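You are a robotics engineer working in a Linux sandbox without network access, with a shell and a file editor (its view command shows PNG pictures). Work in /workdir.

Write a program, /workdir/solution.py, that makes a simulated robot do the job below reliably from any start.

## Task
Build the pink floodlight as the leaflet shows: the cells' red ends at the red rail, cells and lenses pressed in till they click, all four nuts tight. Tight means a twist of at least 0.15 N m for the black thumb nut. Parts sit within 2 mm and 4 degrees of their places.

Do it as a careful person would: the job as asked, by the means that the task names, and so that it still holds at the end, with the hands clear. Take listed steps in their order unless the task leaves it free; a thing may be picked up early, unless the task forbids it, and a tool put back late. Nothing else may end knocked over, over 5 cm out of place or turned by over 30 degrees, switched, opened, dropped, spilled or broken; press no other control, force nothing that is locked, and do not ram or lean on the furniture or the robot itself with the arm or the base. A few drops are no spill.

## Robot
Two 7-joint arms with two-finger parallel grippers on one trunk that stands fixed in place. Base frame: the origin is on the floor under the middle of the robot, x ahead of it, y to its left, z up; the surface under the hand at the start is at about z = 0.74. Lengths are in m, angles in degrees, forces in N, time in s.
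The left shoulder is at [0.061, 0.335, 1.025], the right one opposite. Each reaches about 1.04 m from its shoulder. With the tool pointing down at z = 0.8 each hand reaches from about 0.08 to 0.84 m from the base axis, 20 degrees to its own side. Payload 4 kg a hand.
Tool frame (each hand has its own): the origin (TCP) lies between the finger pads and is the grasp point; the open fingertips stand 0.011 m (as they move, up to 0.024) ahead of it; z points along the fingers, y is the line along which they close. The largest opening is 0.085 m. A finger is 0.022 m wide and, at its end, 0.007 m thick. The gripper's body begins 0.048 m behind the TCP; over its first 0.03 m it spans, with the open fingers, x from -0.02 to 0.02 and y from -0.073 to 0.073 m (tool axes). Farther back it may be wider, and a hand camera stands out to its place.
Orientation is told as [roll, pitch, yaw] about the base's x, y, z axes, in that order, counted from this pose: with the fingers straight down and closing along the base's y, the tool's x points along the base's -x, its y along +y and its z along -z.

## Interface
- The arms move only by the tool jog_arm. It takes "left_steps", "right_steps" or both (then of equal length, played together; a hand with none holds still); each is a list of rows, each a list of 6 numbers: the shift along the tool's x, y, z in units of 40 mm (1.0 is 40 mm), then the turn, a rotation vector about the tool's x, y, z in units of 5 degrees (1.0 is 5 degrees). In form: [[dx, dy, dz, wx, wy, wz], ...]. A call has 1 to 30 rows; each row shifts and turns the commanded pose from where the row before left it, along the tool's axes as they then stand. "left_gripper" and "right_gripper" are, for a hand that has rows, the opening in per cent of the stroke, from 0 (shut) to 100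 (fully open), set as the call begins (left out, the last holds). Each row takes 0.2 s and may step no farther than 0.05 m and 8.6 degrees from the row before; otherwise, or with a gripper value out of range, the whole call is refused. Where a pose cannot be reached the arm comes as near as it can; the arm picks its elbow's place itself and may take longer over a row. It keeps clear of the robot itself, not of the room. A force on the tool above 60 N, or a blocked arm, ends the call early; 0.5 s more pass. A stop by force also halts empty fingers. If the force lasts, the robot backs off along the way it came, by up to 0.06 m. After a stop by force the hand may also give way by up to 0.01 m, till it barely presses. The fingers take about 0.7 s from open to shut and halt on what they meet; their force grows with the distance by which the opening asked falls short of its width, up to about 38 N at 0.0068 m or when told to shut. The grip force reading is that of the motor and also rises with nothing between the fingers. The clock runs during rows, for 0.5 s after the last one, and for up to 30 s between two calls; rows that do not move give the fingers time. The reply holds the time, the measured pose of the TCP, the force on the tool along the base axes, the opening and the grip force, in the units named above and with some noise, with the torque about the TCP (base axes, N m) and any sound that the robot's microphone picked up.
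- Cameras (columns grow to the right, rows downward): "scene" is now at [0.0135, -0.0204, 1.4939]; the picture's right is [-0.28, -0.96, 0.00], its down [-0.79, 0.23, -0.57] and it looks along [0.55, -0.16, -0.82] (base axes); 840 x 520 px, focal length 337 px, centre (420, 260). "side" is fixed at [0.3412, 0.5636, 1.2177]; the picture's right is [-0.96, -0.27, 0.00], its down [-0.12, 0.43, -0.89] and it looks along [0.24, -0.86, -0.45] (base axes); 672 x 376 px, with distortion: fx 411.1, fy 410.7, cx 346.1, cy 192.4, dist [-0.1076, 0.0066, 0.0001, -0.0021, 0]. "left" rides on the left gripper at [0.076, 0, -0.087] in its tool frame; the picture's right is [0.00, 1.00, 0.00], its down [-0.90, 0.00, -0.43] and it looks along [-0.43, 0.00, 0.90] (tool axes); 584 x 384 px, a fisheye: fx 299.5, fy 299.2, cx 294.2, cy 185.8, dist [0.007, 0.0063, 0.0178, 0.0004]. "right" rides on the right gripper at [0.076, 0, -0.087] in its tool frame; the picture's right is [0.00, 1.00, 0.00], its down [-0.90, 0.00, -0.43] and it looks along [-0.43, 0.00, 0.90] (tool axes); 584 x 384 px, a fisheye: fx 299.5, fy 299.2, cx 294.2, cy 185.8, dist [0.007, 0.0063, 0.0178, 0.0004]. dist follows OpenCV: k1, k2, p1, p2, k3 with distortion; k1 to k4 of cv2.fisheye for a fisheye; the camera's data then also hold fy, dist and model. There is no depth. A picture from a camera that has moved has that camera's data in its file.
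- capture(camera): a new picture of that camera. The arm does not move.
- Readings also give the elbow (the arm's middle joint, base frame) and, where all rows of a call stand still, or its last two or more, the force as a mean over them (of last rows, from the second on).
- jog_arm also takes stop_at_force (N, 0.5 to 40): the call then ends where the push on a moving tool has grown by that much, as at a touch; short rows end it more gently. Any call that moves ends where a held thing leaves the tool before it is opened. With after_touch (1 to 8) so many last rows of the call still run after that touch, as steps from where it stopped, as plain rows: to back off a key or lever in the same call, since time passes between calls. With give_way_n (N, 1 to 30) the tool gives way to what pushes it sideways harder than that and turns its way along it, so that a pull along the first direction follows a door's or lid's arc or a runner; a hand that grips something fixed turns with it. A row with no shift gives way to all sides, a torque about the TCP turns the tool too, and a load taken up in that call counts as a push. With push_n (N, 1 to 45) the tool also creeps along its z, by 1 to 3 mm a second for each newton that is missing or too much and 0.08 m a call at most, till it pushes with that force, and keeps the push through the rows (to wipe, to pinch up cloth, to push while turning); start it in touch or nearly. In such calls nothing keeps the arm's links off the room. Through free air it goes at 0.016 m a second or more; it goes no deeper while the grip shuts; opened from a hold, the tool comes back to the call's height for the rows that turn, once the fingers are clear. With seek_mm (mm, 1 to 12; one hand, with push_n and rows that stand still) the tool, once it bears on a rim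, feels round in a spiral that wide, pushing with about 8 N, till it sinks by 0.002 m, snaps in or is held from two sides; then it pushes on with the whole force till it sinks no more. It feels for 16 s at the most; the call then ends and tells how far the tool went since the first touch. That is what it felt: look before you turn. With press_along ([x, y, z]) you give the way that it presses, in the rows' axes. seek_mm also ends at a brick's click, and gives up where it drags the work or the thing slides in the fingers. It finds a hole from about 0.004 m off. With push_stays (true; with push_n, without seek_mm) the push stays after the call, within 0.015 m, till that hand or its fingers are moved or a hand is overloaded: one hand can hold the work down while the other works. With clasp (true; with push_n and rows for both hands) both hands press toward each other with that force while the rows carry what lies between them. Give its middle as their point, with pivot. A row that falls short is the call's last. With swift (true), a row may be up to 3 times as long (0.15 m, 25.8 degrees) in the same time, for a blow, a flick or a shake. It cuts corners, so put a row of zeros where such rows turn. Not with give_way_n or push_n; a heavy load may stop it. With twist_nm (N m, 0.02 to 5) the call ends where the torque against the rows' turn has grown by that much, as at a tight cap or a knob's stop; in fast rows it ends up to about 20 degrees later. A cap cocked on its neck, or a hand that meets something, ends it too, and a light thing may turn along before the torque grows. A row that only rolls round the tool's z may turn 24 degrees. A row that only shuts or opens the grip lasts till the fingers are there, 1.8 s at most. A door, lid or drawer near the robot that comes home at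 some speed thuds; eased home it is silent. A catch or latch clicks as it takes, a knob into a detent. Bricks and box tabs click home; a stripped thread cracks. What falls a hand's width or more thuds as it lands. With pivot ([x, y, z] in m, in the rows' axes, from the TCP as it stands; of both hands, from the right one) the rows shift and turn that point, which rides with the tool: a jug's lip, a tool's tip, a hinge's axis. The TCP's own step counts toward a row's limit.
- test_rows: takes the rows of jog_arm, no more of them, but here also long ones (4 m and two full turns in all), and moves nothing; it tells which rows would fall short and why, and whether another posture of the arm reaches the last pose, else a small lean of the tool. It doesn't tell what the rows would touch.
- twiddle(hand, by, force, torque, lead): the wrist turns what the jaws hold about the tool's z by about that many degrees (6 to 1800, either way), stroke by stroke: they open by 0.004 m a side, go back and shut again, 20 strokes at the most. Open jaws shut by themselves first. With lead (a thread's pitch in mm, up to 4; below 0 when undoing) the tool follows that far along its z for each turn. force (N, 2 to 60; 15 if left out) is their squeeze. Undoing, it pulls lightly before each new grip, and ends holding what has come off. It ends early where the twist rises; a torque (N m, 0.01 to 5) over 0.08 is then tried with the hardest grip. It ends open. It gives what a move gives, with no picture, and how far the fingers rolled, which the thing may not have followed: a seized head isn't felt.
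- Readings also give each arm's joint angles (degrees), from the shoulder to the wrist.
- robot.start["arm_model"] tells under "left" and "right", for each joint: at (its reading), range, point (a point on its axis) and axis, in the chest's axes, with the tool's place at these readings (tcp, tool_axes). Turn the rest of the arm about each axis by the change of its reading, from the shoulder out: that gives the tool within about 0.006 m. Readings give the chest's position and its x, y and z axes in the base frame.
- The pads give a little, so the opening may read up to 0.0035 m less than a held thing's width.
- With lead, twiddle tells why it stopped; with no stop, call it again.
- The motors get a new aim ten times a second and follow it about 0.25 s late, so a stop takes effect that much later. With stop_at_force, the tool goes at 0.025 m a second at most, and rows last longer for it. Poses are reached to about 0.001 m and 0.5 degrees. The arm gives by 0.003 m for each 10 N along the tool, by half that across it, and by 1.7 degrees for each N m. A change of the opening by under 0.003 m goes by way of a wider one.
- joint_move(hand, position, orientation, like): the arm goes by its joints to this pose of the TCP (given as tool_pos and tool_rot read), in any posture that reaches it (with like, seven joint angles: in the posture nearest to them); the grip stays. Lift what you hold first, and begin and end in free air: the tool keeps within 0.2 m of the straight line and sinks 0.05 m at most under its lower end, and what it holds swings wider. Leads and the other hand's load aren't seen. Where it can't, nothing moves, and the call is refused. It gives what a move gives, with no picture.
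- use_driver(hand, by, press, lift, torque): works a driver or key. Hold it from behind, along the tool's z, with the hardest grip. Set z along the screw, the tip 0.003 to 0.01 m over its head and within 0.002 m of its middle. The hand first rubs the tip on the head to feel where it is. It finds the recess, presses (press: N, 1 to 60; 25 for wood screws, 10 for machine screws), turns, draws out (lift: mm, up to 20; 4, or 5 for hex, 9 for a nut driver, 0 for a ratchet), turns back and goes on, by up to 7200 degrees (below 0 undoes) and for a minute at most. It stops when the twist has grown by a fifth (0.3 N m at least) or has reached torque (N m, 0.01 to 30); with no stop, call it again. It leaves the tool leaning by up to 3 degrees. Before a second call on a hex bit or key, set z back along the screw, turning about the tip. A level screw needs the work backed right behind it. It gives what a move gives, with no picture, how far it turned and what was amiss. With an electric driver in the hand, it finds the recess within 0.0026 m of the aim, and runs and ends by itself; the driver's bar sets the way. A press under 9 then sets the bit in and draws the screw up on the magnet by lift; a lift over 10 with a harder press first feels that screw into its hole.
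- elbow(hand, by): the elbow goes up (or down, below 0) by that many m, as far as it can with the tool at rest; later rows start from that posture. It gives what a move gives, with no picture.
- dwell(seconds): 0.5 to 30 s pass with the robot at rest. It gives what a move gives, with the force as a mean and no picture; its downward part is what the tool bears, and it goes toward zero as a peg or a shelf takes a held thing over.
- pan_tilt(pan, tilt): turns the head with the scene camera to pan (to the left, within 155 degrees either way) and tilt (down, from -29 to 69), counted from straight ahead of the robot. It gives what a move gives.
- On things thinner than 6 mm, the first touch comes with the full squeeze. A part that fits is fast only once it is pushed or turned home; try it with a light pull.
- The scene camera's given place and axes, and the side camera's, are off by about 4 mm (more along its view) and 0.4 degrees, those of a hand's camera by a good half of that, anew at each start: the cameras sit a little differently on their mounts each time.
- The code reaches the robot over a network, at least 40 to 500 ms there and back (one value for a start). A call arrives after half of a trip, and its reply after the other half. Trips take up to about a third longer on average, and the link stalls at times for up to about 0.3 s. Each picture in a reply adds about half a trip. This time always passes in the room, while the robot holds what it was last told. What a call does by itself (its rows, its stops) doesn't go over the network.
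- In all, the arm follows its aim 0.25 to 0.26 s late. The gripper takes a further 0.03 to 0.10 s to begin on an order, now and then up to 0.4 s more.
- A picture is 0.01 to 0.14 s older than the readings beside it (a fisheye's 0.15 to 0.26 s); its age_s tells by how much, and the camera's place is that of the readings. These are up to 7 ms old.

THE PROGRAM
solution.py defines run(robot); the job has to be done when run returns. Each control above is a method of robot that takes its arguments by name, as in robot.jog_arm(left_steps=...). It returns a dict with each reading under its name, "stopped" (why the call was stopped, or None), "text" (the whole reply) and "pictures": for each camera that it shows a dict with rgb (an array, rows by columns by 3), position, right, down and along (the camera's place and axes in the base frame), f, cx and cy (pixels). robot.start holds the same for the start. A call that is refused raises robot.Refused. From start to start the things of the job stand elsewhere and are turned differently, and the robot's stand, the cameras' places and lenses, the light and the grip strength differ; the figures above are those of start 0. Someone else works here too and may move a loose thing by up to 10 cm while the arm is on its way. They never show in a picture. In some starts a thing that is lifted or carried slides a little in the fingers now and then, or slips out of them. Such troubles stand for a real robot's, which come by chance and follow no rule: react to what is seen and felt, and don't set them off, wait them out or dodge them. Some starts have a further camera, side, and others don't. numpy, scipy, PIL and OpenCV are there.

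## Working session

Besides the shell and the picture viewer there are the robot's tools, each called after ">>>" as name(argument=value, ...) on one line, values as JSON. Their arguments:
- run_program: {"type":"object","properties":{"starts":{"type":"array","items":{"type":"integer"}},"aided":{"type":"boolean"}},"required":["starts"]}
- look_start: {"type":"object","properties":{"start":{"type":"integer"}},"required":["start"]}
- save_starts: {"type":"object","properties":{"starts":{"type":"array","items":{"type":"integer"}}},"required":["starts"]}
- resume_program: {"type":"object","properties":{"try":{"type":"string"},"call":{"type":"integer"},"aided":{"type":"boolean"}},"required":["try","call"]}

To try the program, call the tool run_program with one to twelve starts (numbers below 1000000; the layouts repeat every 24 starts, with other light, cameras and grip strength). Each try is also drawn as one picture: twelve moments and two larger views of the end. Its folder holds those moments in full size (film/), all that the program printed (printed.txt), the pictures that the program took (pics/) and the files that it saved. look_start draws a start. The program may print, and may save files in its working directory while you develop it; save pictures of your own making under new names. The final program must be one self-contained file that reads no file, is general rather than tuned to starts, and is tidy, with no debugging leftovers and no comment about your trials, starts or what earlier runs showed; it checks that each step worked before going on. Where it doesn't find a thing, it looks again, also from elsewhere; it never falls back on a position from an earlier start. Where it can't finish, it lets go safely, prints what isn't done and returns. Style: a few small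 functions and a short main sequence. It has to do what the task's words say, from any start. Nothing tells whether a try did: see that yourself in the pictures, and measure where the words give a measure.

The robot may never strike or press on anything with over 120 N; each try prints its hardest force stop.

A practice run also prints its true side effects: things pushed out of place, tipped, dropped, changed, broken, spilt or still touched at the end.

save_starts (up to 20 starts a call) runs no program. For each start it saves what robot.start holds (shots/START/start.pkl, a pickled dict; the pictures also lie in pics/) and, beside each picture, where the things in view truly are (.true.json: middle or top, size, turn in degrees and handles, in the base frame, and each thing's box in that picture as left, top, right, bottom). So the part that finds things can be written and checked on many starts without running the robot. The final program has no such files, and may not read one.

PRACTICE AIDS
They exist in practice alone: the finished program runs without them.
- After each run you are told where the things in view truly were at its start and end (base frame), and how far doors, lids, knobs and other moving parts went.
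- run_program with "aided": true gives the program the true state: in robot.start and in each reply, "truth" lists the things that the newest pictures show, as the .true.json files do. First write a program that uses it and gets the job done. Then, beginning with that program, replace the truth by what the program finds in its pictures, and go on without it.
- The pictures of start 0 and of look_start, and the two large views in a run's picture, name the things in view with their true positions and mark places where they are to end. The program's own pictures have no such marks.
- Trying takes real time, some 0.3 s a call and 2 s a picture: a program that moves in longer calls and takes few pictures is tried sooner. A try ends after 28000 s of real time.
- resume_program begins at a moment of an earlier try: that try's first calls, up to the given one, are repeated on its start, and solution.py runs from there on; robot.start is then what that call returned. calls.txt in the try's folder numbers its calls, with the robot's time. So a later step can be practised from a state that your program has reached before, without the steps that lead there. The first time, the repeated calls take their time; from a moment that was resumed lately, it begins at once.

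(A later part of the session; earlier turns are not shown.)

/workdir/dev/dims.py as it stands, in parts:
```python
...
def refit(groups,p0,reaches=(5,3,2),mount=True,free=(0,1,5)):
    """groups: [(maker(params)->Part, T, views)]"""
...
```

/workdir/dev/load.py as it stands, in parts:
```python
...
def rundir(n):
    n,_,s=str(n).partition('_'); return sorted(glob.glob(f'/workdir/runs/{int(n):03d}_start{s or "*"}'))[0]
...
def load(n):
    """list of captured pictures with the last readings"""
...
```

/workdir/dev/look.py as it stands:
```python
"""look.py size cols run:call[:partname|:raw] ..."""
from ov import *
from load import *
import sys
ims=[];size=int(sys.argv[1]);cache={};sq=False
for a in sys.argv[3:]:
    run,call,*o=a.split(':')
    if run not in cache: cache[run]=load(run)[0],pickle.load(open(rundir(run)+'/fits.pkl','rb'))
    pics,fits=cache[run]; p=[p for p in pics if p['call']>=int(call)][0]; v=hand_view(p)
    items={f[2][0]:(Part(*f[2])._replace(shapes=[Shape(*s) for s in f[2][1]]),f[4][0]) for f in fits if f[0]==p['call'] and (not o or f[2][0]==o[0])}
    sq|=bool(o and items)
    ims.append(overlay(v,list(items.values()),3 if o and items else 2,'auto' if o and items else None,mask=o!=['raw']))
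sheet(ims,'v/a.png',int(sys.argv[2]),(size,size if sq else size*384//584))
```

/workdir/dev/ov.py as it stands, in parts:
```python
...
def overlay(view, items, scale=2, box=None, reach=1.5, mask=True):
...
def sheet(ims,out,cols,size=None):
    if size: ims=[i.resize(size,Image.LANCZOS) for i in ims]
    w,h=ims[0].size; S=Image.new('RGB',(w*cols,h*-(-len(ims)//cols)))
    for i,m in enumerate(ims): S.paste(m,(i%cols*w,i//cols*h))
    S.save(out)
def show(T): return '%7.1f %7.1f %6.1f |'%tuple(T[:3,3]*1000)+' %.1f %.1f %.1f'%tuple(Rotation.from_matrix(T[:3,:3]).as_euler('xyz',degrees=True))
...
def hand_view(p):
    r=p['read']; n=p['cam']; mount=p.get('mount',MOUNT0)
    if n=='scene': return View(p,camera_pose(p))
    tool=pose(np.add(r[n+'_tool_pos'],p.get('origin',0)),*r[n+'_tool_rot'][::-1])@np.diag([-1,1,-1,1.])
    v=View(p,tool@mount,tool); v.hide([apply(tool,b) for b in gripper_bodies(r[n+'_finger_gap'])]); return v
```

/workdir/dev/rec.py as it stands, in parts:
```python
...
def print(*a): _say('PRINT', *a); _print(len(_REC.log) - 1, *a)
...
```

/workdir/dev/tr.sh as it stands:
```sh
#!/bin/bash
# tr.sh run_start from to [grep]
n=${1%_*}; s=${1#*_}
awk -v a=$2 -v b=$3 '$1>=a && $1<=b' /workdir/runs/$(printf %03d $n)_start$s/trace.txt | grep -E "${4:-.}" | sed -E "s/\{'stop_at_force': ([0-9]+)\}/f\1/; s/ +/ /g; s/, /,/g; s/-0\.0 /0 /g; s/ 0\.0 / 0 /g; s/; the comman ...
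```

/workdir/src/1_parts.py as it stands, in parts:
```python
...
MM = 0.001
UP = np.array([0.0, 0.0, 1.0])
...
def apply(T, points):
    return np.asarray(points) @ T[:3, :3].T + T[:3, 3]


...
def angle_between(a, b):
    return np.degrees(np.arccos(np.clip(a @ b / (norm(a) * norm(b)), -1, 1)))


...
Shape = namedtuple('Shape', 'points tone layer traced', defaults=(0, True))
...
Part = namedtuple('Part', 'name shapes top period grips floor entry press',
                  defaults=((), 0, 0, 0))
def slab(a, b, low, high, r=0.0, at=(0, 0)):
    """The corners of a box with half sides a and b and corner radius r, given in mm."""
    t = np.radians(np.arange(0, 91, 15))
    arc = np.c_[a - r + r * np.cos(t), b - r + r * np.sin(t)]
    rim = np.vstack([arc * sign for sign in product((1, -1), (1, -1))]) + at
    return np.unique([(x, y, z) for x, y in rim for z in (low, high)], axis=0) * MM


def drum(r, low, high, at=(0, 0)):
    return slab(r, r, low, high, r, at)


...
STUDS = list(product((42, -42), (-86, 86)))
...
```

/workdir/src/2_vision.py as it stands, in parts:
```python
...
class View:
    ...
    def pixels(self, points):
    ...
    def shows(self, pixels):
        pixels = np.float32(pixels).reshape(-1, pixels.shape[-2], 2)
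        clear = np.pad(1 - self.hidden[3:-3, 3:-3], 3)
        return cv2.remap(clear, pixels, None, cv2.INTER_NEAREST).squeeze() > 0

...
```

```bash
cd /workdir; dev/tr.sh 13_2 88 116 'fit|lower'; echo; dev/tr.sh 13_23 107 156 'fit|lower'; echo;  dev/tr.sh 13_4 302 302; python - <<'EOF'
import pickle
print([l[2]['right_finger_gap'] for l in pickle.load(open('runs/013_start4/log.pkl','rb'))[299:303]])
EOF
dev/tr.sh 13_1 150 166; dev/tr.sh 13_1 300 330; python dev/look.py 560 3 13_2:92 13_2:94 13_23:121 13_1:308 13_5:342 13_23:288
```

```text
 88 fit track case 725.4 -25.6 740.0 | 0 0 10.4 q 0.67 d [ 1.3 -1.5 0. ] TRUE 726 -26 740 y10 t0
 88 fit check_seated cell 718.6 11.8 748.0 | 0 0.0 10.3 q 0.96 d [0.1 0.1 0. ] TRUE 719 12 748 y10 t1
 94 fit examine cell 615.7 234.1 748.7 | 0 9.0 180.0 q 0.62 d [ 4.1 -0.1 7.3] TRUE 619 234 750 y-180 t0
102 fit regard cell 727.1 -23.1 835.0 | -0.1 0.6 10.7 q 0.69 d [1.6 0.4 0.2] TRUE 721 -24 830 y11 t9
102 fit track case 725.8 -25.3 740.0 | 0 0 10.4 q 0.53 d [0.4 0.3 0. ] TRUE 726 -26 740 y10 t0
104 fit regard cell 726.0 -26.1 771.0 | -0.2 -2.2 10.4 q 0.60 d [-0.1 0. -0. ] TRUE 720 -27 766 y10 t9
104 fit track case 725.7 -25.4 740.1 | 0 0 10.4 q 0.77 d [-0.1 -0.1 0.1] TRUE 726 -26 740 y10 t0
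108 lower False 19.2
110 fit regard cell 726.8 -25.7 769.0 | -0.1 0.9 10.2 q 0.63 d [ 0.7 0.1 -0. ] TRUE 720 -27 765 y10 t7
110 fit track case 725.7 -25.5 740.1 | 0 0.0 10.4 q 0.80 d [ 0. -0.1 0.1] TRUE 726 -26 740 y10 t0
114 lower False 19.9
116 fit regard cell 725.3 -24.3 769.2 | -0.1 0 10.7 q 0.61 d [ 0.2 0. -0.1] TRUE 718 -26 765 y11 t9
116 fit track case 726.0 -26.0 740.0 | 0 -0.1 10.6 q 0.79 d [ 0.2 -0.5 -0. ] TRUE 726 -26 740 y10 t0

107 fit track case 686.2 -124.3 740.1 | 0 0 0.2 q 0.66 d [0. 0.1 0.1] TRUE 686 -124 740 y0 t0
107 fit check_seated cell 686.1 -124.1 748.0 | 0 0.0 0 q 1.00 d [-0. 0.3 0. ] TRUE 686 -124 748 y0 t1
113 fit examine board 516.8 -443.4 740.1 | 0 0.0 105.1 q 0.99 d [-0. 0.1 0. ] TRUE 517 -443 740 y105 t0
121 fit regard board 684.9 -124.7 829.8 | -0.1 -0.5 180.0 q 0.97 d [-0.1 -0.1 0.3] TRUE 685 -125 828 y-180 t1
121 fit track case 686.3 -126.0 740.0 | 0 0 0.4 q 0.59 d [ 0.2 -1.7 0. ] TRUE 686 -124 740 y0 t0
123 fit regard board 687.5 -125.8 799.7 | 0 -0.1 -179.6 q 0.98 d [0. 0.1 0.2] TRUE 688 -126 798 y-180 t0
123 fit track case 686.1 -126.5 740.0 | 0 0.0 0.4 q 0.56 d [-0.2 -0.5 0. ] TRUE 686 -124 740 y0 t0
127 lower False 21.9
129 fit regard board 686.4 -125.8 799.1 | -0.4 0 -179.7 q 0.98 d [-0. 0. 0.1] TRUE 687 -126 798 y-180 t0
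129 fit track case 686.4 -126.3 740.0 | 0 0.0 0.4 q 0.57 d [0.3 0.2 0. ] TRUE 686 -124 740 y0 t0
133 lower False 20.5
135 fit regard board 687.5 -125.8 800.6 | 0.2 0 -179.6 q 0.98 d [-0.1 -0.1 -0. ] TRUE 687 -126 799 y-180 t0
135 fit track case 685.2 -128.5 740.0 | 0.1 0 0.5 q 0.58 d [-1.2 -2.2 0. ] TRUE 685 -126 740 y0 t0
137 lower False 22.6
139 fit regard board 684.3 -129.0 799.7 | 0.2 -0.4 -179.7 q 0.98 d [0. 0.1 0.1] TRUE 684 -129 798 y-180 t1
139 fit track case 685.3 -128.6 740.0 | 0.1 0 0.6 q 0.58 d [ 0. -0.2 0. ] TRUE 685 -126 740 y0 t0
143 lower False 20.6
145 fit regard board 685.3 -128.1 799.4 | 0 -0.1 -179.5 q 0.98 d [-0. -0. -0.] TRUE 685 -128 798 y-179 t0
145 fit track case 685.1 -128.9 740.0 | 0 0 0.9 q 0.54 d [-0.2 -0.3 0. ] TRUE 684 -127 740 y1 t0
149 lower True 1.0
153 fit track case 684.8 -130.0 740.0 | 0 0 1.0 q 1.00 d [-0.3 -1.1 0. ] TRUE 685 -130 740 y1 t0
153 fit check_seated board 684.8 -130.0 768.1 | 0 0 1.0 q 0.94 d [-0. 0. 0.1] TRUE 685 -130 768 y-179 t0

302 PRINT the fingers missed the filter; trying again
[0.0521, 0.0521, 0.0479, 0.0519]
152 fit track case 686.7 -53.1 740.0 | 0 0.0 -0.3 q 1.00 d [-0.9 1. 0. ] TRUE 687 -54 740 y-1 t0
152 fit check_seated board 686.7 -53.1 768.0 | 0 0 -0.3 q 0.90 d [0. 0. 0.] TRUE 687 -53 768 y-180 t0
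158 fit examine lens 537.9 72.2 740.0 | 0 0 1.6 q 1.00 d [ 0.2 -0. 0. ] TRUE 538 72 740 y-78 t0
163 jog r t 279.2 f5 [0.5378,0.0712,0.7717] [0.0,3.1,-133.4] F [0.4,-0.1,0.4] M 0.01 g 0.0333 
165 PRINT the fingers missed the lens; trying again
302 fit track case 688.7 -53.6 740.0 | 0 0.0 -1.0 q 0.99 d [1.4 0. 0. ] TRUE 688 -53 740 y-1 t0
302 fit check_seated lens 665.5 -13.1 770.0 | 0 0 0 q 1.00 d [0. 0.1 0. ] TRUE 666 -13 770 y-36 t0
```

View /workdir/v/a.png

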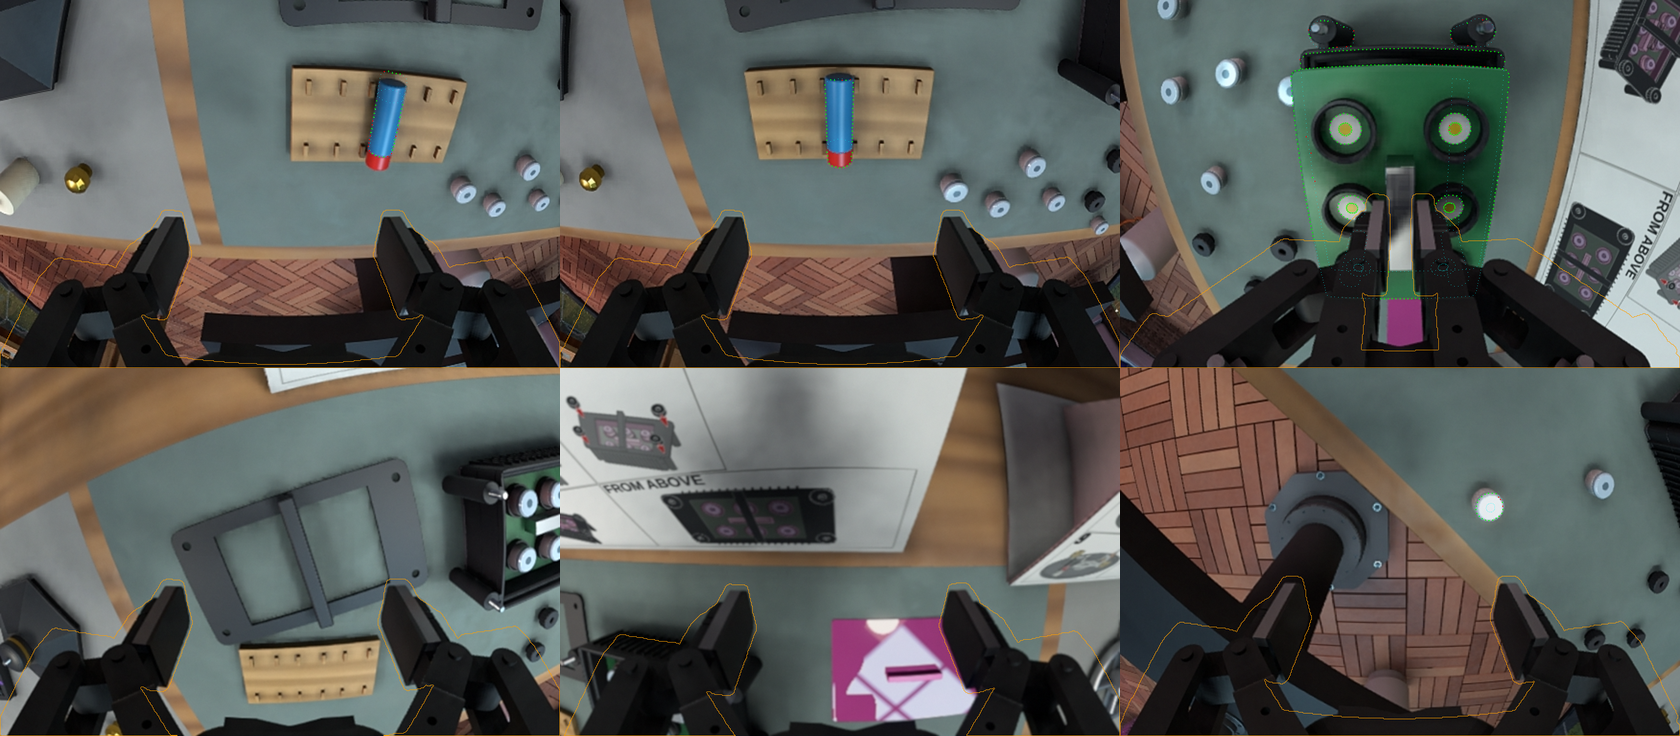

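```bash
cd /workdir; cat > dev/moved.py <<'EOF'
from load import *
import sys
from numpy.linalg import norm
for run in sys.argv[1:]:
    log=pickle.load(open(rundir(run)+'/log.pkl','rb')); seen=[]; o=[]; t=0
    for i,(n,kw,r) in enumerate(log):
        t=r.get('time',t)
        if 'left the tool' in r.get('text',''):
            h='left' if 'left_steps' in kw else 'right'; o.append(f"[{i} SLIP {r['stopped'][:18]} t{t} from {log[i-1][2].get(h+'_tool_pos')} at {r[h+'_tool_pos']}]")
        for x in r.get('truth') or []:
            c=np.array(x['centre'])
            if c[2]<.777 and not any(k==x['name'] and norm(c-p)<.012 for k,p in seen):
                seen.append((x['name'],c)); C=[p for k,p in seen if 'case' in k]
                if i>35 and ('case' in x['name'] or norm((c-C[-1])[:2])>.07): o.append(f"{i} t{t} {x['name'].split()[-1]} {x['centre']} tilt {x['tilt']};")
    print(run,*o)
EOF
python dev/moved.py 13_1 13_2 13_4 13_5 13_13 13_23 12_1; python dev/look.py 560 3 13_23:107 13_1:313 13_1:315 13_5:38 13_5:44 13_23:247
```

```text
13_1 159 t274.2 lens [0.598, 0.083, 0.749] tilt 0;
13_2
13_4 111 t194.0 case [0.768, 0.017, 0.775] tilt 0;
13_5 114 t210.6 cell [0.555, 0.071, 0.773] tilt 170; 115 t212.9 cell [0.554, 0.072, 0.749] tilt 170;
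13_13 [47 SLIP stopped in row 8 ( t96.6 from [0.4996, 0.1444, 0.7663] at [0.5336, 0.1027, 0.8617]] [115 SLIP stopped in row 8 ( t207.4 from [0.5852, 0.244, 0.7794] at [0.6341, 0.0797, 0.8628]] 115 t207.4 cell [0.481, 0.238, 0.749] tilt 27; 116 t210.8 cell [0.424, 0.262, 0.749] tilt 57; 158 t290.0 case [0.425, 0.26, 0.775] tilt 0;
13_23 253 t428.5 lens [0.469, -0.002, 0.773] tilt 0; 254 t430.9 lens [0.467, -0.003, 0.749] tilt 0;
12_1 [48 SLIP stopped in row 8 ( t101.2 from [0.5027, 0.223, 0.7664] at [0.5326, 0.1661, 0.863]] 48 t101.2 cell [0.484, 0.17, 0.749] tilt 38;
```

View /workdir/v/a.png

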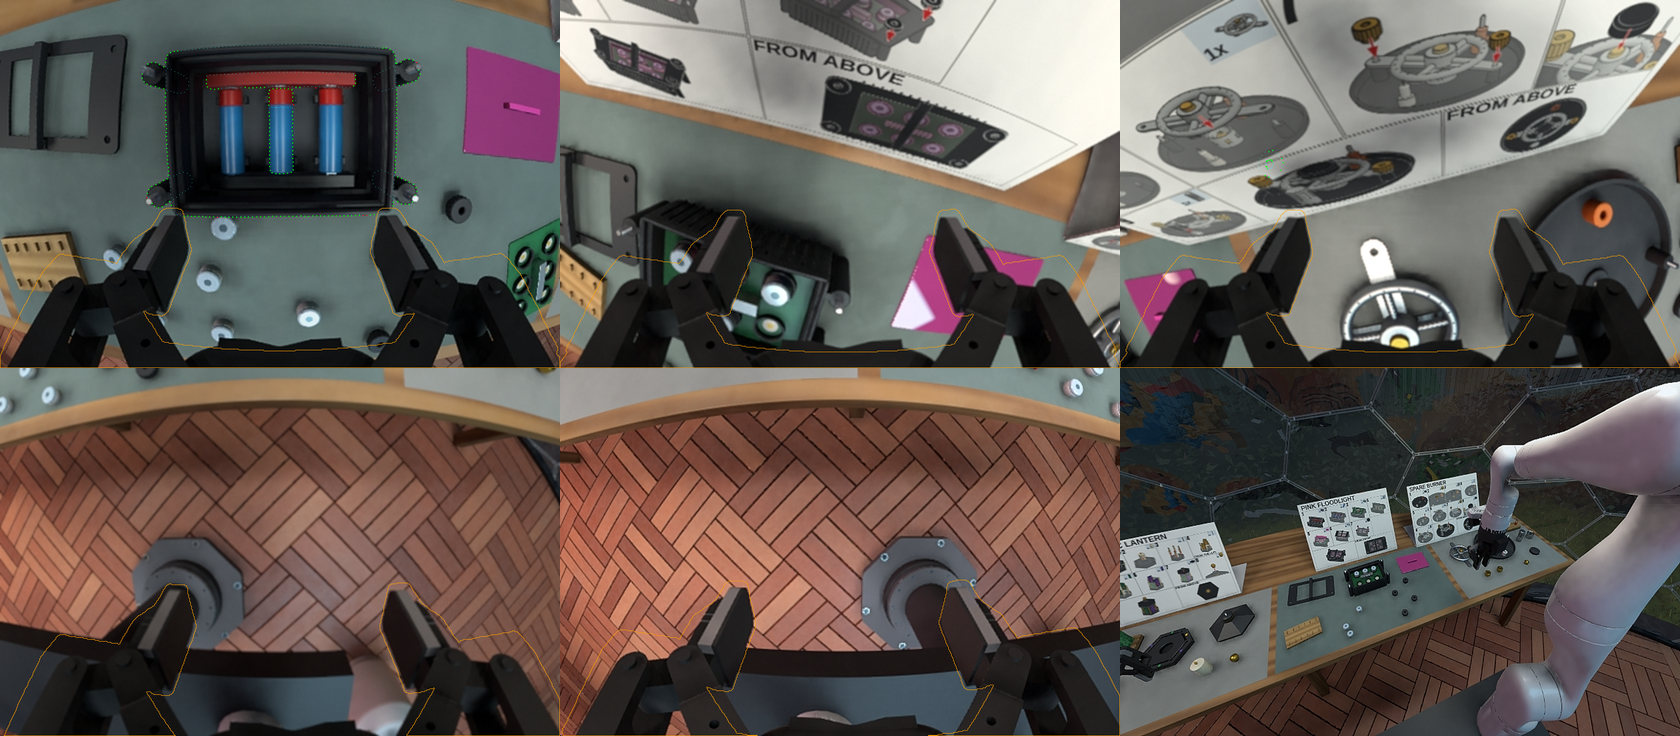

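```bash
cd /workdir; cat > dev/fl.py <<'EOF'
from ov import *
from load import *
import sys
fits=pickle.load(open(rundir(sys.argv[1])+'/fits.pkl','rb'))
for f in fits:
    if int(sys.argv[2])<=f[0]<=int(sys.argv[3]) and f[4][1]>=float(sys.argv[4]): print(f[0],f[1][:6],f[2][0],show(f[4][0]),'%.2f'%f[4][1])
EOF
python dev/fl.py 13_1 303 311 .45; python dev/fl.py 13_5 29 36 0;  python dev/fl.py 13_5 336 341 .45; python dev/look.py 300 5 13_1:306:lens 13_5:340:lens 13_5:32:case 13_5:34:case 13_23:107:cell
```

```text
306 recogn lens   503.4    33.8  740.0 | 0.0 -0.0 2.9 0.45
32 recogn case   753.9  -123.2  740.0 | -0.0 -0.0 -0.3 0.51
32 recogn case   763.7   -60.8  740.0 | 0.0 0.0 -13.7 0.16
35 recogn case   763.9   406.5  740.0 | -0.0 -0.0 68.9 0.07
336 track case   759.0  -121.4  739.9 | 0.0 -0.0 -0.7 0.97
336 check_ lens   735.7   -81.4  770.0 | -0.0 0.0 -0.2 0.96
```

View /workdir/v/a.png

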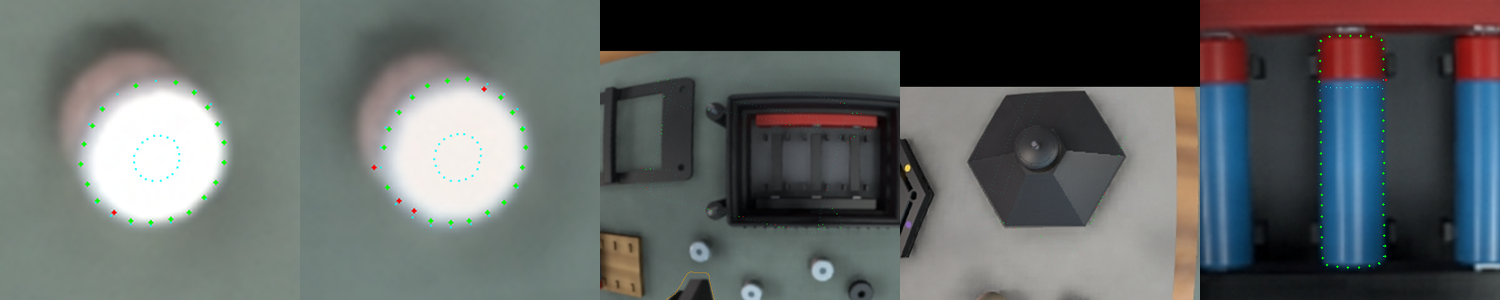

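```bash
cd /workdir; cat > dev/t13.py <<'EOF'
from dims import *
from load import *
ims=[];G=[]
def case(p):
    return Part('case',[Shape(slab(56,76,0,55.6,5.6),'dark')]+[Shape(drum(7.9,0,56,at),'dark') for at in STUDS]+[Shape(slab(p['ra'],p['rb'],p['lo'],p['rh'],at=(p['rx'],0)),'red',1),Shape(slab(2,70,0,49,at=(50,0)),'dark',2,False),Shape(slab(4,68,4,50,at=(60,0)),'dark',1,False)],0,0)
best={'lamp lens':[],'black thumb nut':[]}
for run in ('13_1','13_2','13_4','13_13','13_23'):
    pics,log=load(run)
    P=[p for p in pics if p['cam']!='scene' and p['call']<40]
    t=[t for t in P[-1]['truth'] if 'case' in t['name']] or [t for t in P[-2]['truth'] if 'case' in t['name']]; C=P[-1]['state']['case']
    G.append((case,C,[v for v in map(hand_view,P) if norm(C[:3,3]-v.camera[:3,3])<.32 and angle_between(C[:3,3]-v.camera[:3,3],v.camera[:3,2])<35][-3:]))
    for p in pics:
        if p['cam']=='scene' or p['call']>260: continue
        v=None
        for t in p['truth']:
            d=np.array(t['centre'])-p['position']
            if t['name'] in best and t['centre'][2]<.76 and angle_between(d,-UP)>50 and norm(d)<.22:
                v=v or hand_view(p); px=v.pixels(np.array(t['centre'])+slab(15,15,-9,9))
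                if v.shows(px).all(): best[t['name']].append((norm(d),run,v,px.mean(0)))
for k,l in best.items():
    done=set()
    for d,run,v,c in sorted(l,key=lambda x:x[0]):
        if run not in done: done.add(run); ims.append(overlay(v,[],4,(c[0]-36,c[1]-36,c[0]+36,c[1]+36),mask=False))
out=refit(G,dict(ra=4.5,rb=55.5,rh=25.6,rx=38.8,lo=12),mount=False)
ims+=[overlay(v,[(part._replace(shapes=part.shapes[5:7]),T)],3,'auto',mask=False) for v,part,T in out[::3]]
sheet(ims,'v/a.png',5,(290,290))
EOF
time python dev/t13.py
```

```text
Traceback (most recent call last):
  File "/workdir/dev/t13.py", line 11, in <module>
    G.append((case,C,[v for v in map(hand_view,P) if norm(C[:3,3]-v.camera[:3,3])<.32 and angle_between(C[:3,3]-v.camera[:3,3],v.camera[:3,2])<35][-3:]))
                                                          ~^^^^^^
TypeError: 'NoneType' object is not subscriptable

real	0m0.500s
user	0m0.656s
sys	0m0.048s
```

```bash
cd /workdir; sed -i "s/C=P\[-1\]\['state'\]\['case'\]/C=pose([*t[0]['centre'][:2],.74],t[0]['yaw']+90)/; s/p\['call'\]<40/p['call']<33/" dev/t13.py; time python dev/t13.py
```

```text
{'ra': -0.69, 'rb': 86.97, 'rh': -0.79, 'rx': 37.95, 'lo': -0.79} mount [ 0.   -0.    0.57  0.    0.03  0.09] pose [ 0.45 -0.05 -0.09 -0.79 -0.33  0.1  -0.51 -0.69 -0.18] med 0.29
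real	0m24.558s
user	0m26.055s
sys	0m0.085s
```

View /workdir/v/a.png

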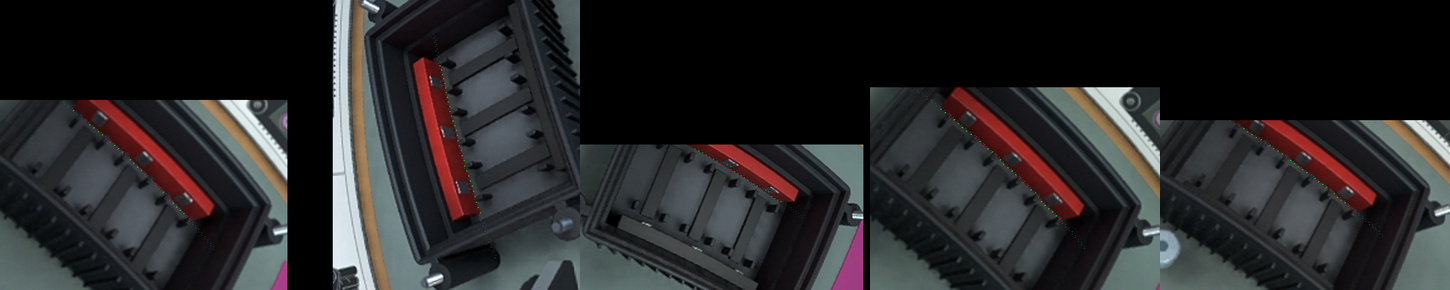

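```bash
cd /workdir; sed -i "s/slab(2,70,0,49,at=(50,0))/slab(2,70,27,49,at=(50,0))/; s/Shape(slab(4,68,4,50,at=(60,0)),'dark',1,False)/Shape(slab(58,66,5,44),'dark',0,False)/; s/lo=12/lo=4/; s/>50 and norm(d)<.22/>42 and norm(d)<.26/; s/^ims+=.*//" dev/t13.py; time python dev/t13.py
```

```text
{'ra': 4.59, 'rb': 56.14, 'rh': 23.66, 'rx': 39.47, 'lo': 3.6} mount [ 0.   -0.    0.26  0.02  0.01  0.  ] pose [ 0.69  0.16  0.05 -0.52 -0.2   0.21  0.01 -0.49 -0.16] med 0.21
real	0m36.779s
user	0m39.318s
sys	0m0.135s
```

View /workdir/v/a.png

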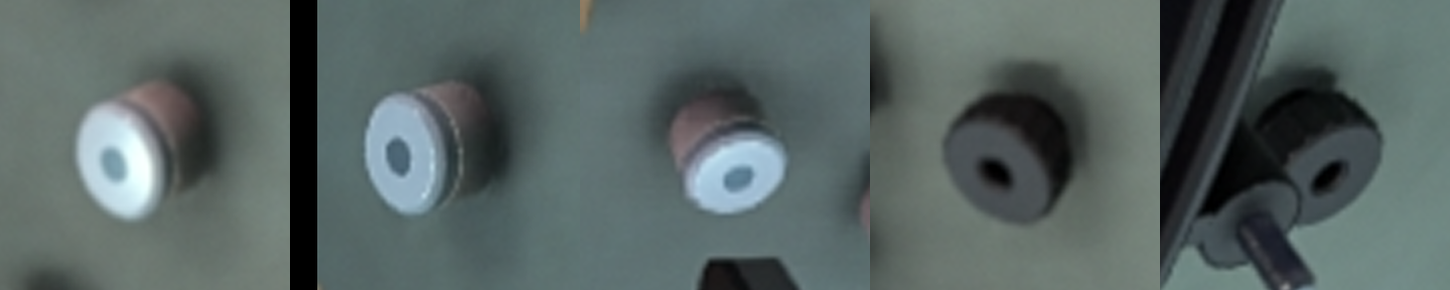

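```bash
cd /workdir; cat > dev/t14.py <<'EOF'
from ov import *
from load import *
import sys
H={'cell':9,'lens':9.2,'nut':8.4,'board':8.5,'filter':6,'frame':11}
for run in sys.argv[1:]:
    pics,log=load(run); fits=pickle.load(open(rundir(run)+'/fits.pkl','rb')); P={p['call']:p for p in pics}; o=[]; last=-9
    for f in fits:
        if f[1]=='regard':
            n=f[2][0]; p=P[f[0]]; v=hand_view(p); c=apply(f[3],(0,0,H[n]*MM)); t=min([t for t in p['truth'] if n in t['name']],key=lambda t:norm(c-t['centre']))
            R=v.tool[:3,:3]; e=(t['centre']-c)@R*1000; d=(apply(f[4][0],(0,0,H[n]*MM))-c)@R*1000
            if f[0]-last>9: o.append('%d%s true %.1f,%.1f t%d fit %.1f,%.1f;'%(f[0],n[:2],e[0],e[2],t['tilt']*(n!='cell'),d[0],d[2]))
            last=f[0]
    print(run,*o)
EOF
python dev/t14.py 13_1 13_5 13_13 13_23; grep -hE "f?'stop_at_force': (4|10)" runs/013_start5/trace.txt | tail -6 | cut -c1-190
```

```text
13_1 66ce true 0.7,1.0 t0 fit 0.9,-0.3; 91ce true 1.0,0.6 t0 fit -2.2,0.8; 117ce true -0.6,0.8 t0 fit 0.4,-0.2; 142bo true -0.6,0.6 t0 fit -0.5,0.0; 185le true -0.4,0.4 t0 fit -0.1,0.2; 210le true -0.3,0.8 t1 fit -0.1,0.2; 237le true -0.1,1.0 t1 fit 0.3,0.2; 264le true -0.7,-0.0 t1 fit -1.3,0.4; 291le true -0.4,0.0 t0 fit -0.8,0.5;
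13_5 90ce true -1.0,2.8 t0 fit 0.4,0.3; 131ce true 0.8,-0.9 t0 fit 0.9,-0.3; 172ce true 1.9,-1.8 t0 fit 1.2,-0.4; 195bo true 0.7,0.1 t0 fit 0.2,0.2; 219le true 0.4,-0.0 t0 fit -0.7,0.1; 246le true 0.1,1.3 t1 fit -0.4,0.2; 271le true -0.5,0.0 t1 fit -1.0,0.0; 298le true 0.6,0.1 t0 fit 1.0,0.1; 325le true -0.4,0.4 t0 fit 0.2,0.2;
13_13 66ce true -0.9,1.8 t0 fit 0.1,0.1; 91ce true -0.5,1.4 t0 fit 0.2,0.1; 147ce true -1.0,1.4 t0 fit 0.1,0.1;
13_23 48ce true -0.5,-0.4 t0 fit -1.3,0.6; 71ce true 0.6,-0.1 t0 fit 0.5,-0.4; 96ce true -0.9,2.3 t0 fit -0.3,0.2; 121bo true -0.4,-0.0 t1 fit -0.1,-0.3; 169le true -0.0,-0.1 t0 fit -1.2,0.4; 196le true -1.0,0.6 t0 fit -0.8,0.0; 225le true -0.2,-0.3 t0 fit -1.1,0.4; 272le true -0.3,-0.1 t0 fit -0.7,0.5;
277     jog r t 436.5 {'stop_at_force': 4} [0.7785, -0.1611, 0.8029] [-0.1, 11.0, 179.6] F [-0.2, 0.6, 0.9] M 0.0 g 0.0216 STOP heard: snap
278     jog r t 438.3 {'stop_at_force': 10} [0.7796, -0.1606, 0.8033] [-0.1, 11.5, 179.6] F [0.1, 0.5, 1.3] M -0.03 g 0.0216 STOP
304     jog r t 469.8 {'stop_at_force': 4} [0.7338, -0.1213, 0.8016] [0.0, 1.7, 179.6] F [0.1, -0.1, 0.2] M 0.04 g 0.0217 STOP heard: snap
305     jog r t 471.6 {'stop_at_force': 10} [0.7345, -0.121, 0.8015] [0.0, 1.6, 179.5] F [-1.1, -0.3, 0.6] M 0.01 g 0.0217 STOP
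331     jog r t 502.6 {'stop_at_force': 4} [0.7338, -0.0811, 0.8021] [-0.1, 4.6, 179.2] F [0.1, 0.3, 0.5] M 0.01 g 0.0216 STOP heard: snap
332     jog r t 504.3 {'stop_at_force': 10} [0.7347, -0.0805, 0.8019] [0.2, 4.2, 179.1] F [0.3, 0.0, 1.1] M 0.01 g 0.0216 STOP
```

```bash
cd /workdir && ls && wc -l src/*.py && cat src/1_parts.py
```

```text
dev
pics
runs
shots
solution.py
src
start0
v
  215 src/1_parts.py
  217 src/2_vision.py
  212 src/3_arm.py
  314 src/4_job.py
  958 total
"""Builds the pink floodlight: cells, lamp board, lenses, filter, frame, thumb nuts.

The head camera finds the parts roughly. The hand cameras, calibrated on the
lenses, measure them by fitting their outlines: on the bench, in the fingers
and in the case. Poses are 4x4 matrices in the base frame, in metres.
"""
from collections import namedtuple
from functools import lru_cache
from itertools import chain, islice, product

import cv2
import numpy as np
from numpy.linalg import inv, norm
from scipy import ndimage
from scipy.optimize import least_squares
from scipy.spatial.transform import Rotation

MM = 0.001
UP = np.array([0.0, 0.0, 1.0])
BENCH = 0.74                    # the arms' readings are calibrated to put the bench at this height
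TRAVEL = BENCH + 0.122          # the TCP's height on its way between places


class Failed(Exception):
    """A step did not work."""


# ---------------------------------------------------------------- geometry

def pose(place=(0, 0, 0), yaw=0.0, pitch=0.0, roll=0.0):
    T = np.eye(4)
    T[:3, :3] = Rotation.from_euler('xyz', [roll, pitch, yaw], degrees=True).as_matrix()
    T[:3, 3] = place
    return T


def nudge(x):
    """The small motion of x[:3] millimetres and the rotation vector x[3:6] in degrees."""
    T = np.eye(4)
    T[:3, :3] = cv2.Rodrigues(np.radians(np.array(x[3:6], float)))[0]
    T[:3, 3] = np.multiply(x[:3], MM)
    return T


def apply(T, points):
    return np.asarray(points) @ T[:3, :3].T + T[:3, 3]


def raised(T, height):
    return pose(height * UP) @ T


def above(T, height=TRAVEL):
    return raised(T, height - T[2, 3])


def foot(T):
    return above(T, BENCH)[:3, 3]


def turned(T, rotvec):
    """T turned about its own origin by a rotation vector in base axes (radians)."""
    T = T.copy()
    T[:3, :3] = cv2.Rodrigues(np.array(rotvec, float))[0] @ T[:3, :3]
    return T


def wrap(angle, period=360):
    return (angle + period / 2) % period - period / 2


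def heading(vector):
    return np.degrees(np.arctan2(vector[1], vector[0]))


def angle_between(a, b):
    return np.degrees(np.arccos(np.clip(a @ b / (norm(a) * norm(b)), -1, 1)))


def apart(A, B):
    """The level distance between two poses."""
    return norm(A[:2, 3] - B[:2, 3])


# ---------------------------------------------------------------- the parts

# A tone is a typical colour and the mix of r, g, b that drops at its outline.
GREY = np.array([1, 1, 1]) / 3
TONES = {'dark': ((50, 50, 54), -GREY), 'black': ((12, 12, 12), -1.5 * GREY),
         'dot': ((110, 130, 145), -GREY), 'glass': ((180, 198, 215), GREY),
         'white': ((205, 205, 200), GREY), 'steel': ((150, 150, 155), GREY),
         'mat': ((105, 120, 116), GREY), 'red': ((175, 40, 40), (1, -0.7, -0.1)),
         'pink': ((175, 55, 130), (0.7, -0.7, 0)), 'blue': ((45, 120, 185), (-0.7, 0, 0.7)),
         'green': ((45, 115, 65), (-1, 1, 0)), 'yellow': ((210, 180, 50), (0.3, 0.3, -0.8))}

# A shape is a convex body. It hides the outlines of shapes in its own and in lower layers.
Shape = namedtuple('Shape', 'points tone layer traced', defaults=(0, True))

# top: the height of the face seen from above. period: the turn after which it looks the same.
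# grips: (turn of the fingers' closing line from the part's y, width there, reluctance).
# floor: how low the fingertips may reach. entry: the height over its seat at which it
# first can touch. press: the force that clicks it in.
Part = namedtuple('Part', 'name shapes top period grips floor entry press',
                  defaults=((), 0, 0, 0))


def slab(a, b, low, high, r=0.0, at=(0, 0)):
    """The corners of a box with half sides a and b and corner radius r, given in mm."""
    t = np.radians(np.arange(0, 91, 15))
    arc = np.c_[a - r + r * np.cos(t), b - r + r * np.sin(t)]
    rim = np.vstack([arc * sign for sign in product((1, -1), (1, -1))]) + at
    return np.unique([(x, y, z) for x, y in rim for z in (low, high)], axis=0) * MM


def drum(r, low, high, at=(0, 0)):
    return slab(r, r, low, high, r, at)


def roller(r, start, end):
    """A cylinder that lies along x."""
    return apply(pose((0, 0, r * MM), pitch=90), drum(r, start, end))


BAYS = [(0, -38), (0, 38), (0, 0)]
SOCKETS = list(product((24, -24), (0, 40, -40)))
STUDS = list(product((42, -42), (-86, 86)))
MIDDLE = [(0, 0)]
SEAT = {'cell': 8, 'board': 28, 'lens': 30, 'filter': 49, 'frame': 56, 'nut': 67}
THREAD_PITCH, THREAD_LENGTH = 1 * MM, 6 * MM


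def lamp(at):
    return [Shape(drum(14, 2, 2, at), 'dark', 1, False), Shape(drum(7, 2.3, 2.3, at), 'white', 2),
            Shape(drum(2.8, 2.3, 2.3, at), 'yellow', 3)]


RIB = Shape(slab(6, 28, 2, 17), 'steel', 4, False)
CELL = Part('cell', [Shape(roller(8.8, -32.3, 17), 'blue'), Shape(roller(8.9, 18, 31), 'red')],
            12 * MM, 360, [(0, 18 * MM, 0)], 3 * MM, 18 * MM, 16)
BOARD = Part('board', [Shape(slab(47, 67, 0, 2, 3), 'green'), RIB, *sum(map(lamp, SOCKETS), [])],
             2 * MM, 180, [(90, 12 * MM, 0), (0, 56 * MM, 2)], 8.3 * MM, 29 * MM)
LENS = Part('lens', [Shape(drum(10.9, 16.8, 16.8), 'glass'), Shape(drum(3.4, 18.4, 18.4), 'dot', 1)],
            18.4 * MM, 0, [(0, 21.6 * MM, 0)], 7 * MM, 7 * MM, 10)
FILTER = Part('filter', [Shape(slab(51, 71, 0, 2.7, 3), 'pink')],
              3 * MM, 180, [(90, 6 * MM, 0), (0, 40 * MM, 2)], 4.3 * MM, 8 * MM)
FRAME = Part('frame', [Shape(slab(56, 97.8, 0, 5, 9), 'dark'),
                       Shape(slab(43, 62, 5, 5), 'mat', 1, False),
                       Shape(slab(55, 6, 5, 22), 'dark', 2, False)],
             5 * MM, 180, [(0, 12 * MM, 0)], 7.5 * MM, 15 * MM)
NUT = Part('nut', [Shape(drum(12.6, 6.5, 16.5), 'dark'), Shape(drum(3.6, 16.6, 16.6), 'black', 1)],
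           16.6 * MM, 0, [(0, 24 * MM, 0)], 4 * MM, 4 * MM)


def extent(part):
    return max(norm(shape.points[:, :2], axis=1).max() for shape in part.shapes)


def outgrown(part, margin=8):
    """A convex body that holds the whole part, with a margin in mm."""
    a, b, top = abs(np.vstack([shape.points for shape in part.shapes])).max(axis=0) / MM
    return slab(a + margin, b + margin, 0, top, margin if part.period else a + margin)


def seat_of(part, at=(0, 0)):
    """The pose of a part at its place, in the case's frame."""
    return pose(np.multiply((*at, SEAT[part.name]), MM))


def seated(part, at, layer, shapes=None, **changes):
    """The shapes of a part at its place in the case, raised by so many layers."""
    return [shape._replace(points=apply(seat_of(part, at), shape.points),
                           layer=shape.layer + layer, **changes) for shape in shapes or part.shapes]


def assembly(fitted):
    """The case as it looks with the parts in it; fitted tells the filled places by part name."""
    body = [slab(56, 76, 0, 55.6, 5.6)] + [drum(7.9, 0, 56, at) for at in STUDS]
    walls = [Shape(points, 'dark') for points in body]
    backdrop = [Shape(points, 'dark', 0, False) for points in body]
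    if fitted['frame']:
        window = Shape(slab(43, 62, 61, 61), 'pink', 3)
        shapes = backdrop + seated(FRAME, (0, 0), 1) + [window]
        shapes += sum((seated(NUT, at, 4, traced=False) for at in fitted['nut']), [])
    elif fitted['filter']:
        shapes = walls + seated(FILTER, (0, 0), 1, traced=False)
    elif fitted['board']:
        lamps = sum((lamp(at) for at in SOCKETS if at not in fitted['lens']), [])
        shapes = (backdrop if lamps else walls) + [Shape(slab(42, 62, 30, 30), 'green', 1, False)]
        shapes += seated(BOARD, (0, 0), 1, [RIB] + lamps)
        shapes += sum((seated(LENS, at, 6, traced=bool(lamps)) for at in fitted['lens']), [])
    else:
        shapes = walls + [Shape(slab(4.5, 55.5, 12, 25.6, at=(38.8, 0)), 'red', 1),
                          Shape(slab(2, 70, 0, 49, at=(50, 0)), 'dark', 2, False)]
        shapes += sum((seated(CELL, at, 1, traced=False) for at in fitted['cell']), [])
    fins = Shape(slab(4, 68, 4, 50, at=(60, 0)), 'dark', 1, False)
    return Part('case', shapes + [fins], 56 * MM, 360)


def tip_length(gap):
    """How far the fingertips stand ahead of the TCP at this opening."""
    return np.interp(gap, [0.02, 0.04, 0.06, 0.085], [0.0242, 0.0225, 0.0186, 0.011])


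def gripper_bodies(gap):
    """The fingers, their links and the palm as convex bodies in the tool frame."""
    g, tip = gap / 2 / MM, tip_length(gap) / MM
    pad = slab(11, 3.5, tip - 38, tip - 1, at=(0, g + 4))
    back = np.vstack([slab(7, 2, tip - 8, tip - 8, at=(0, g + 8)),
                      slab(7, 5, tip - 40, tip - 20, at=(0, g + 11))])
    links = np.vstack([slab(17, 12, tip - 52, tip - 43, at=(0, g + 21)),
                       slab(19, 26, -70, -70, at=(0, 40))])
    side = [pad, back, links]
    return side + [body * (1, -1, 1) for body in side] + [slab(36, 45, -80, -68)]
```

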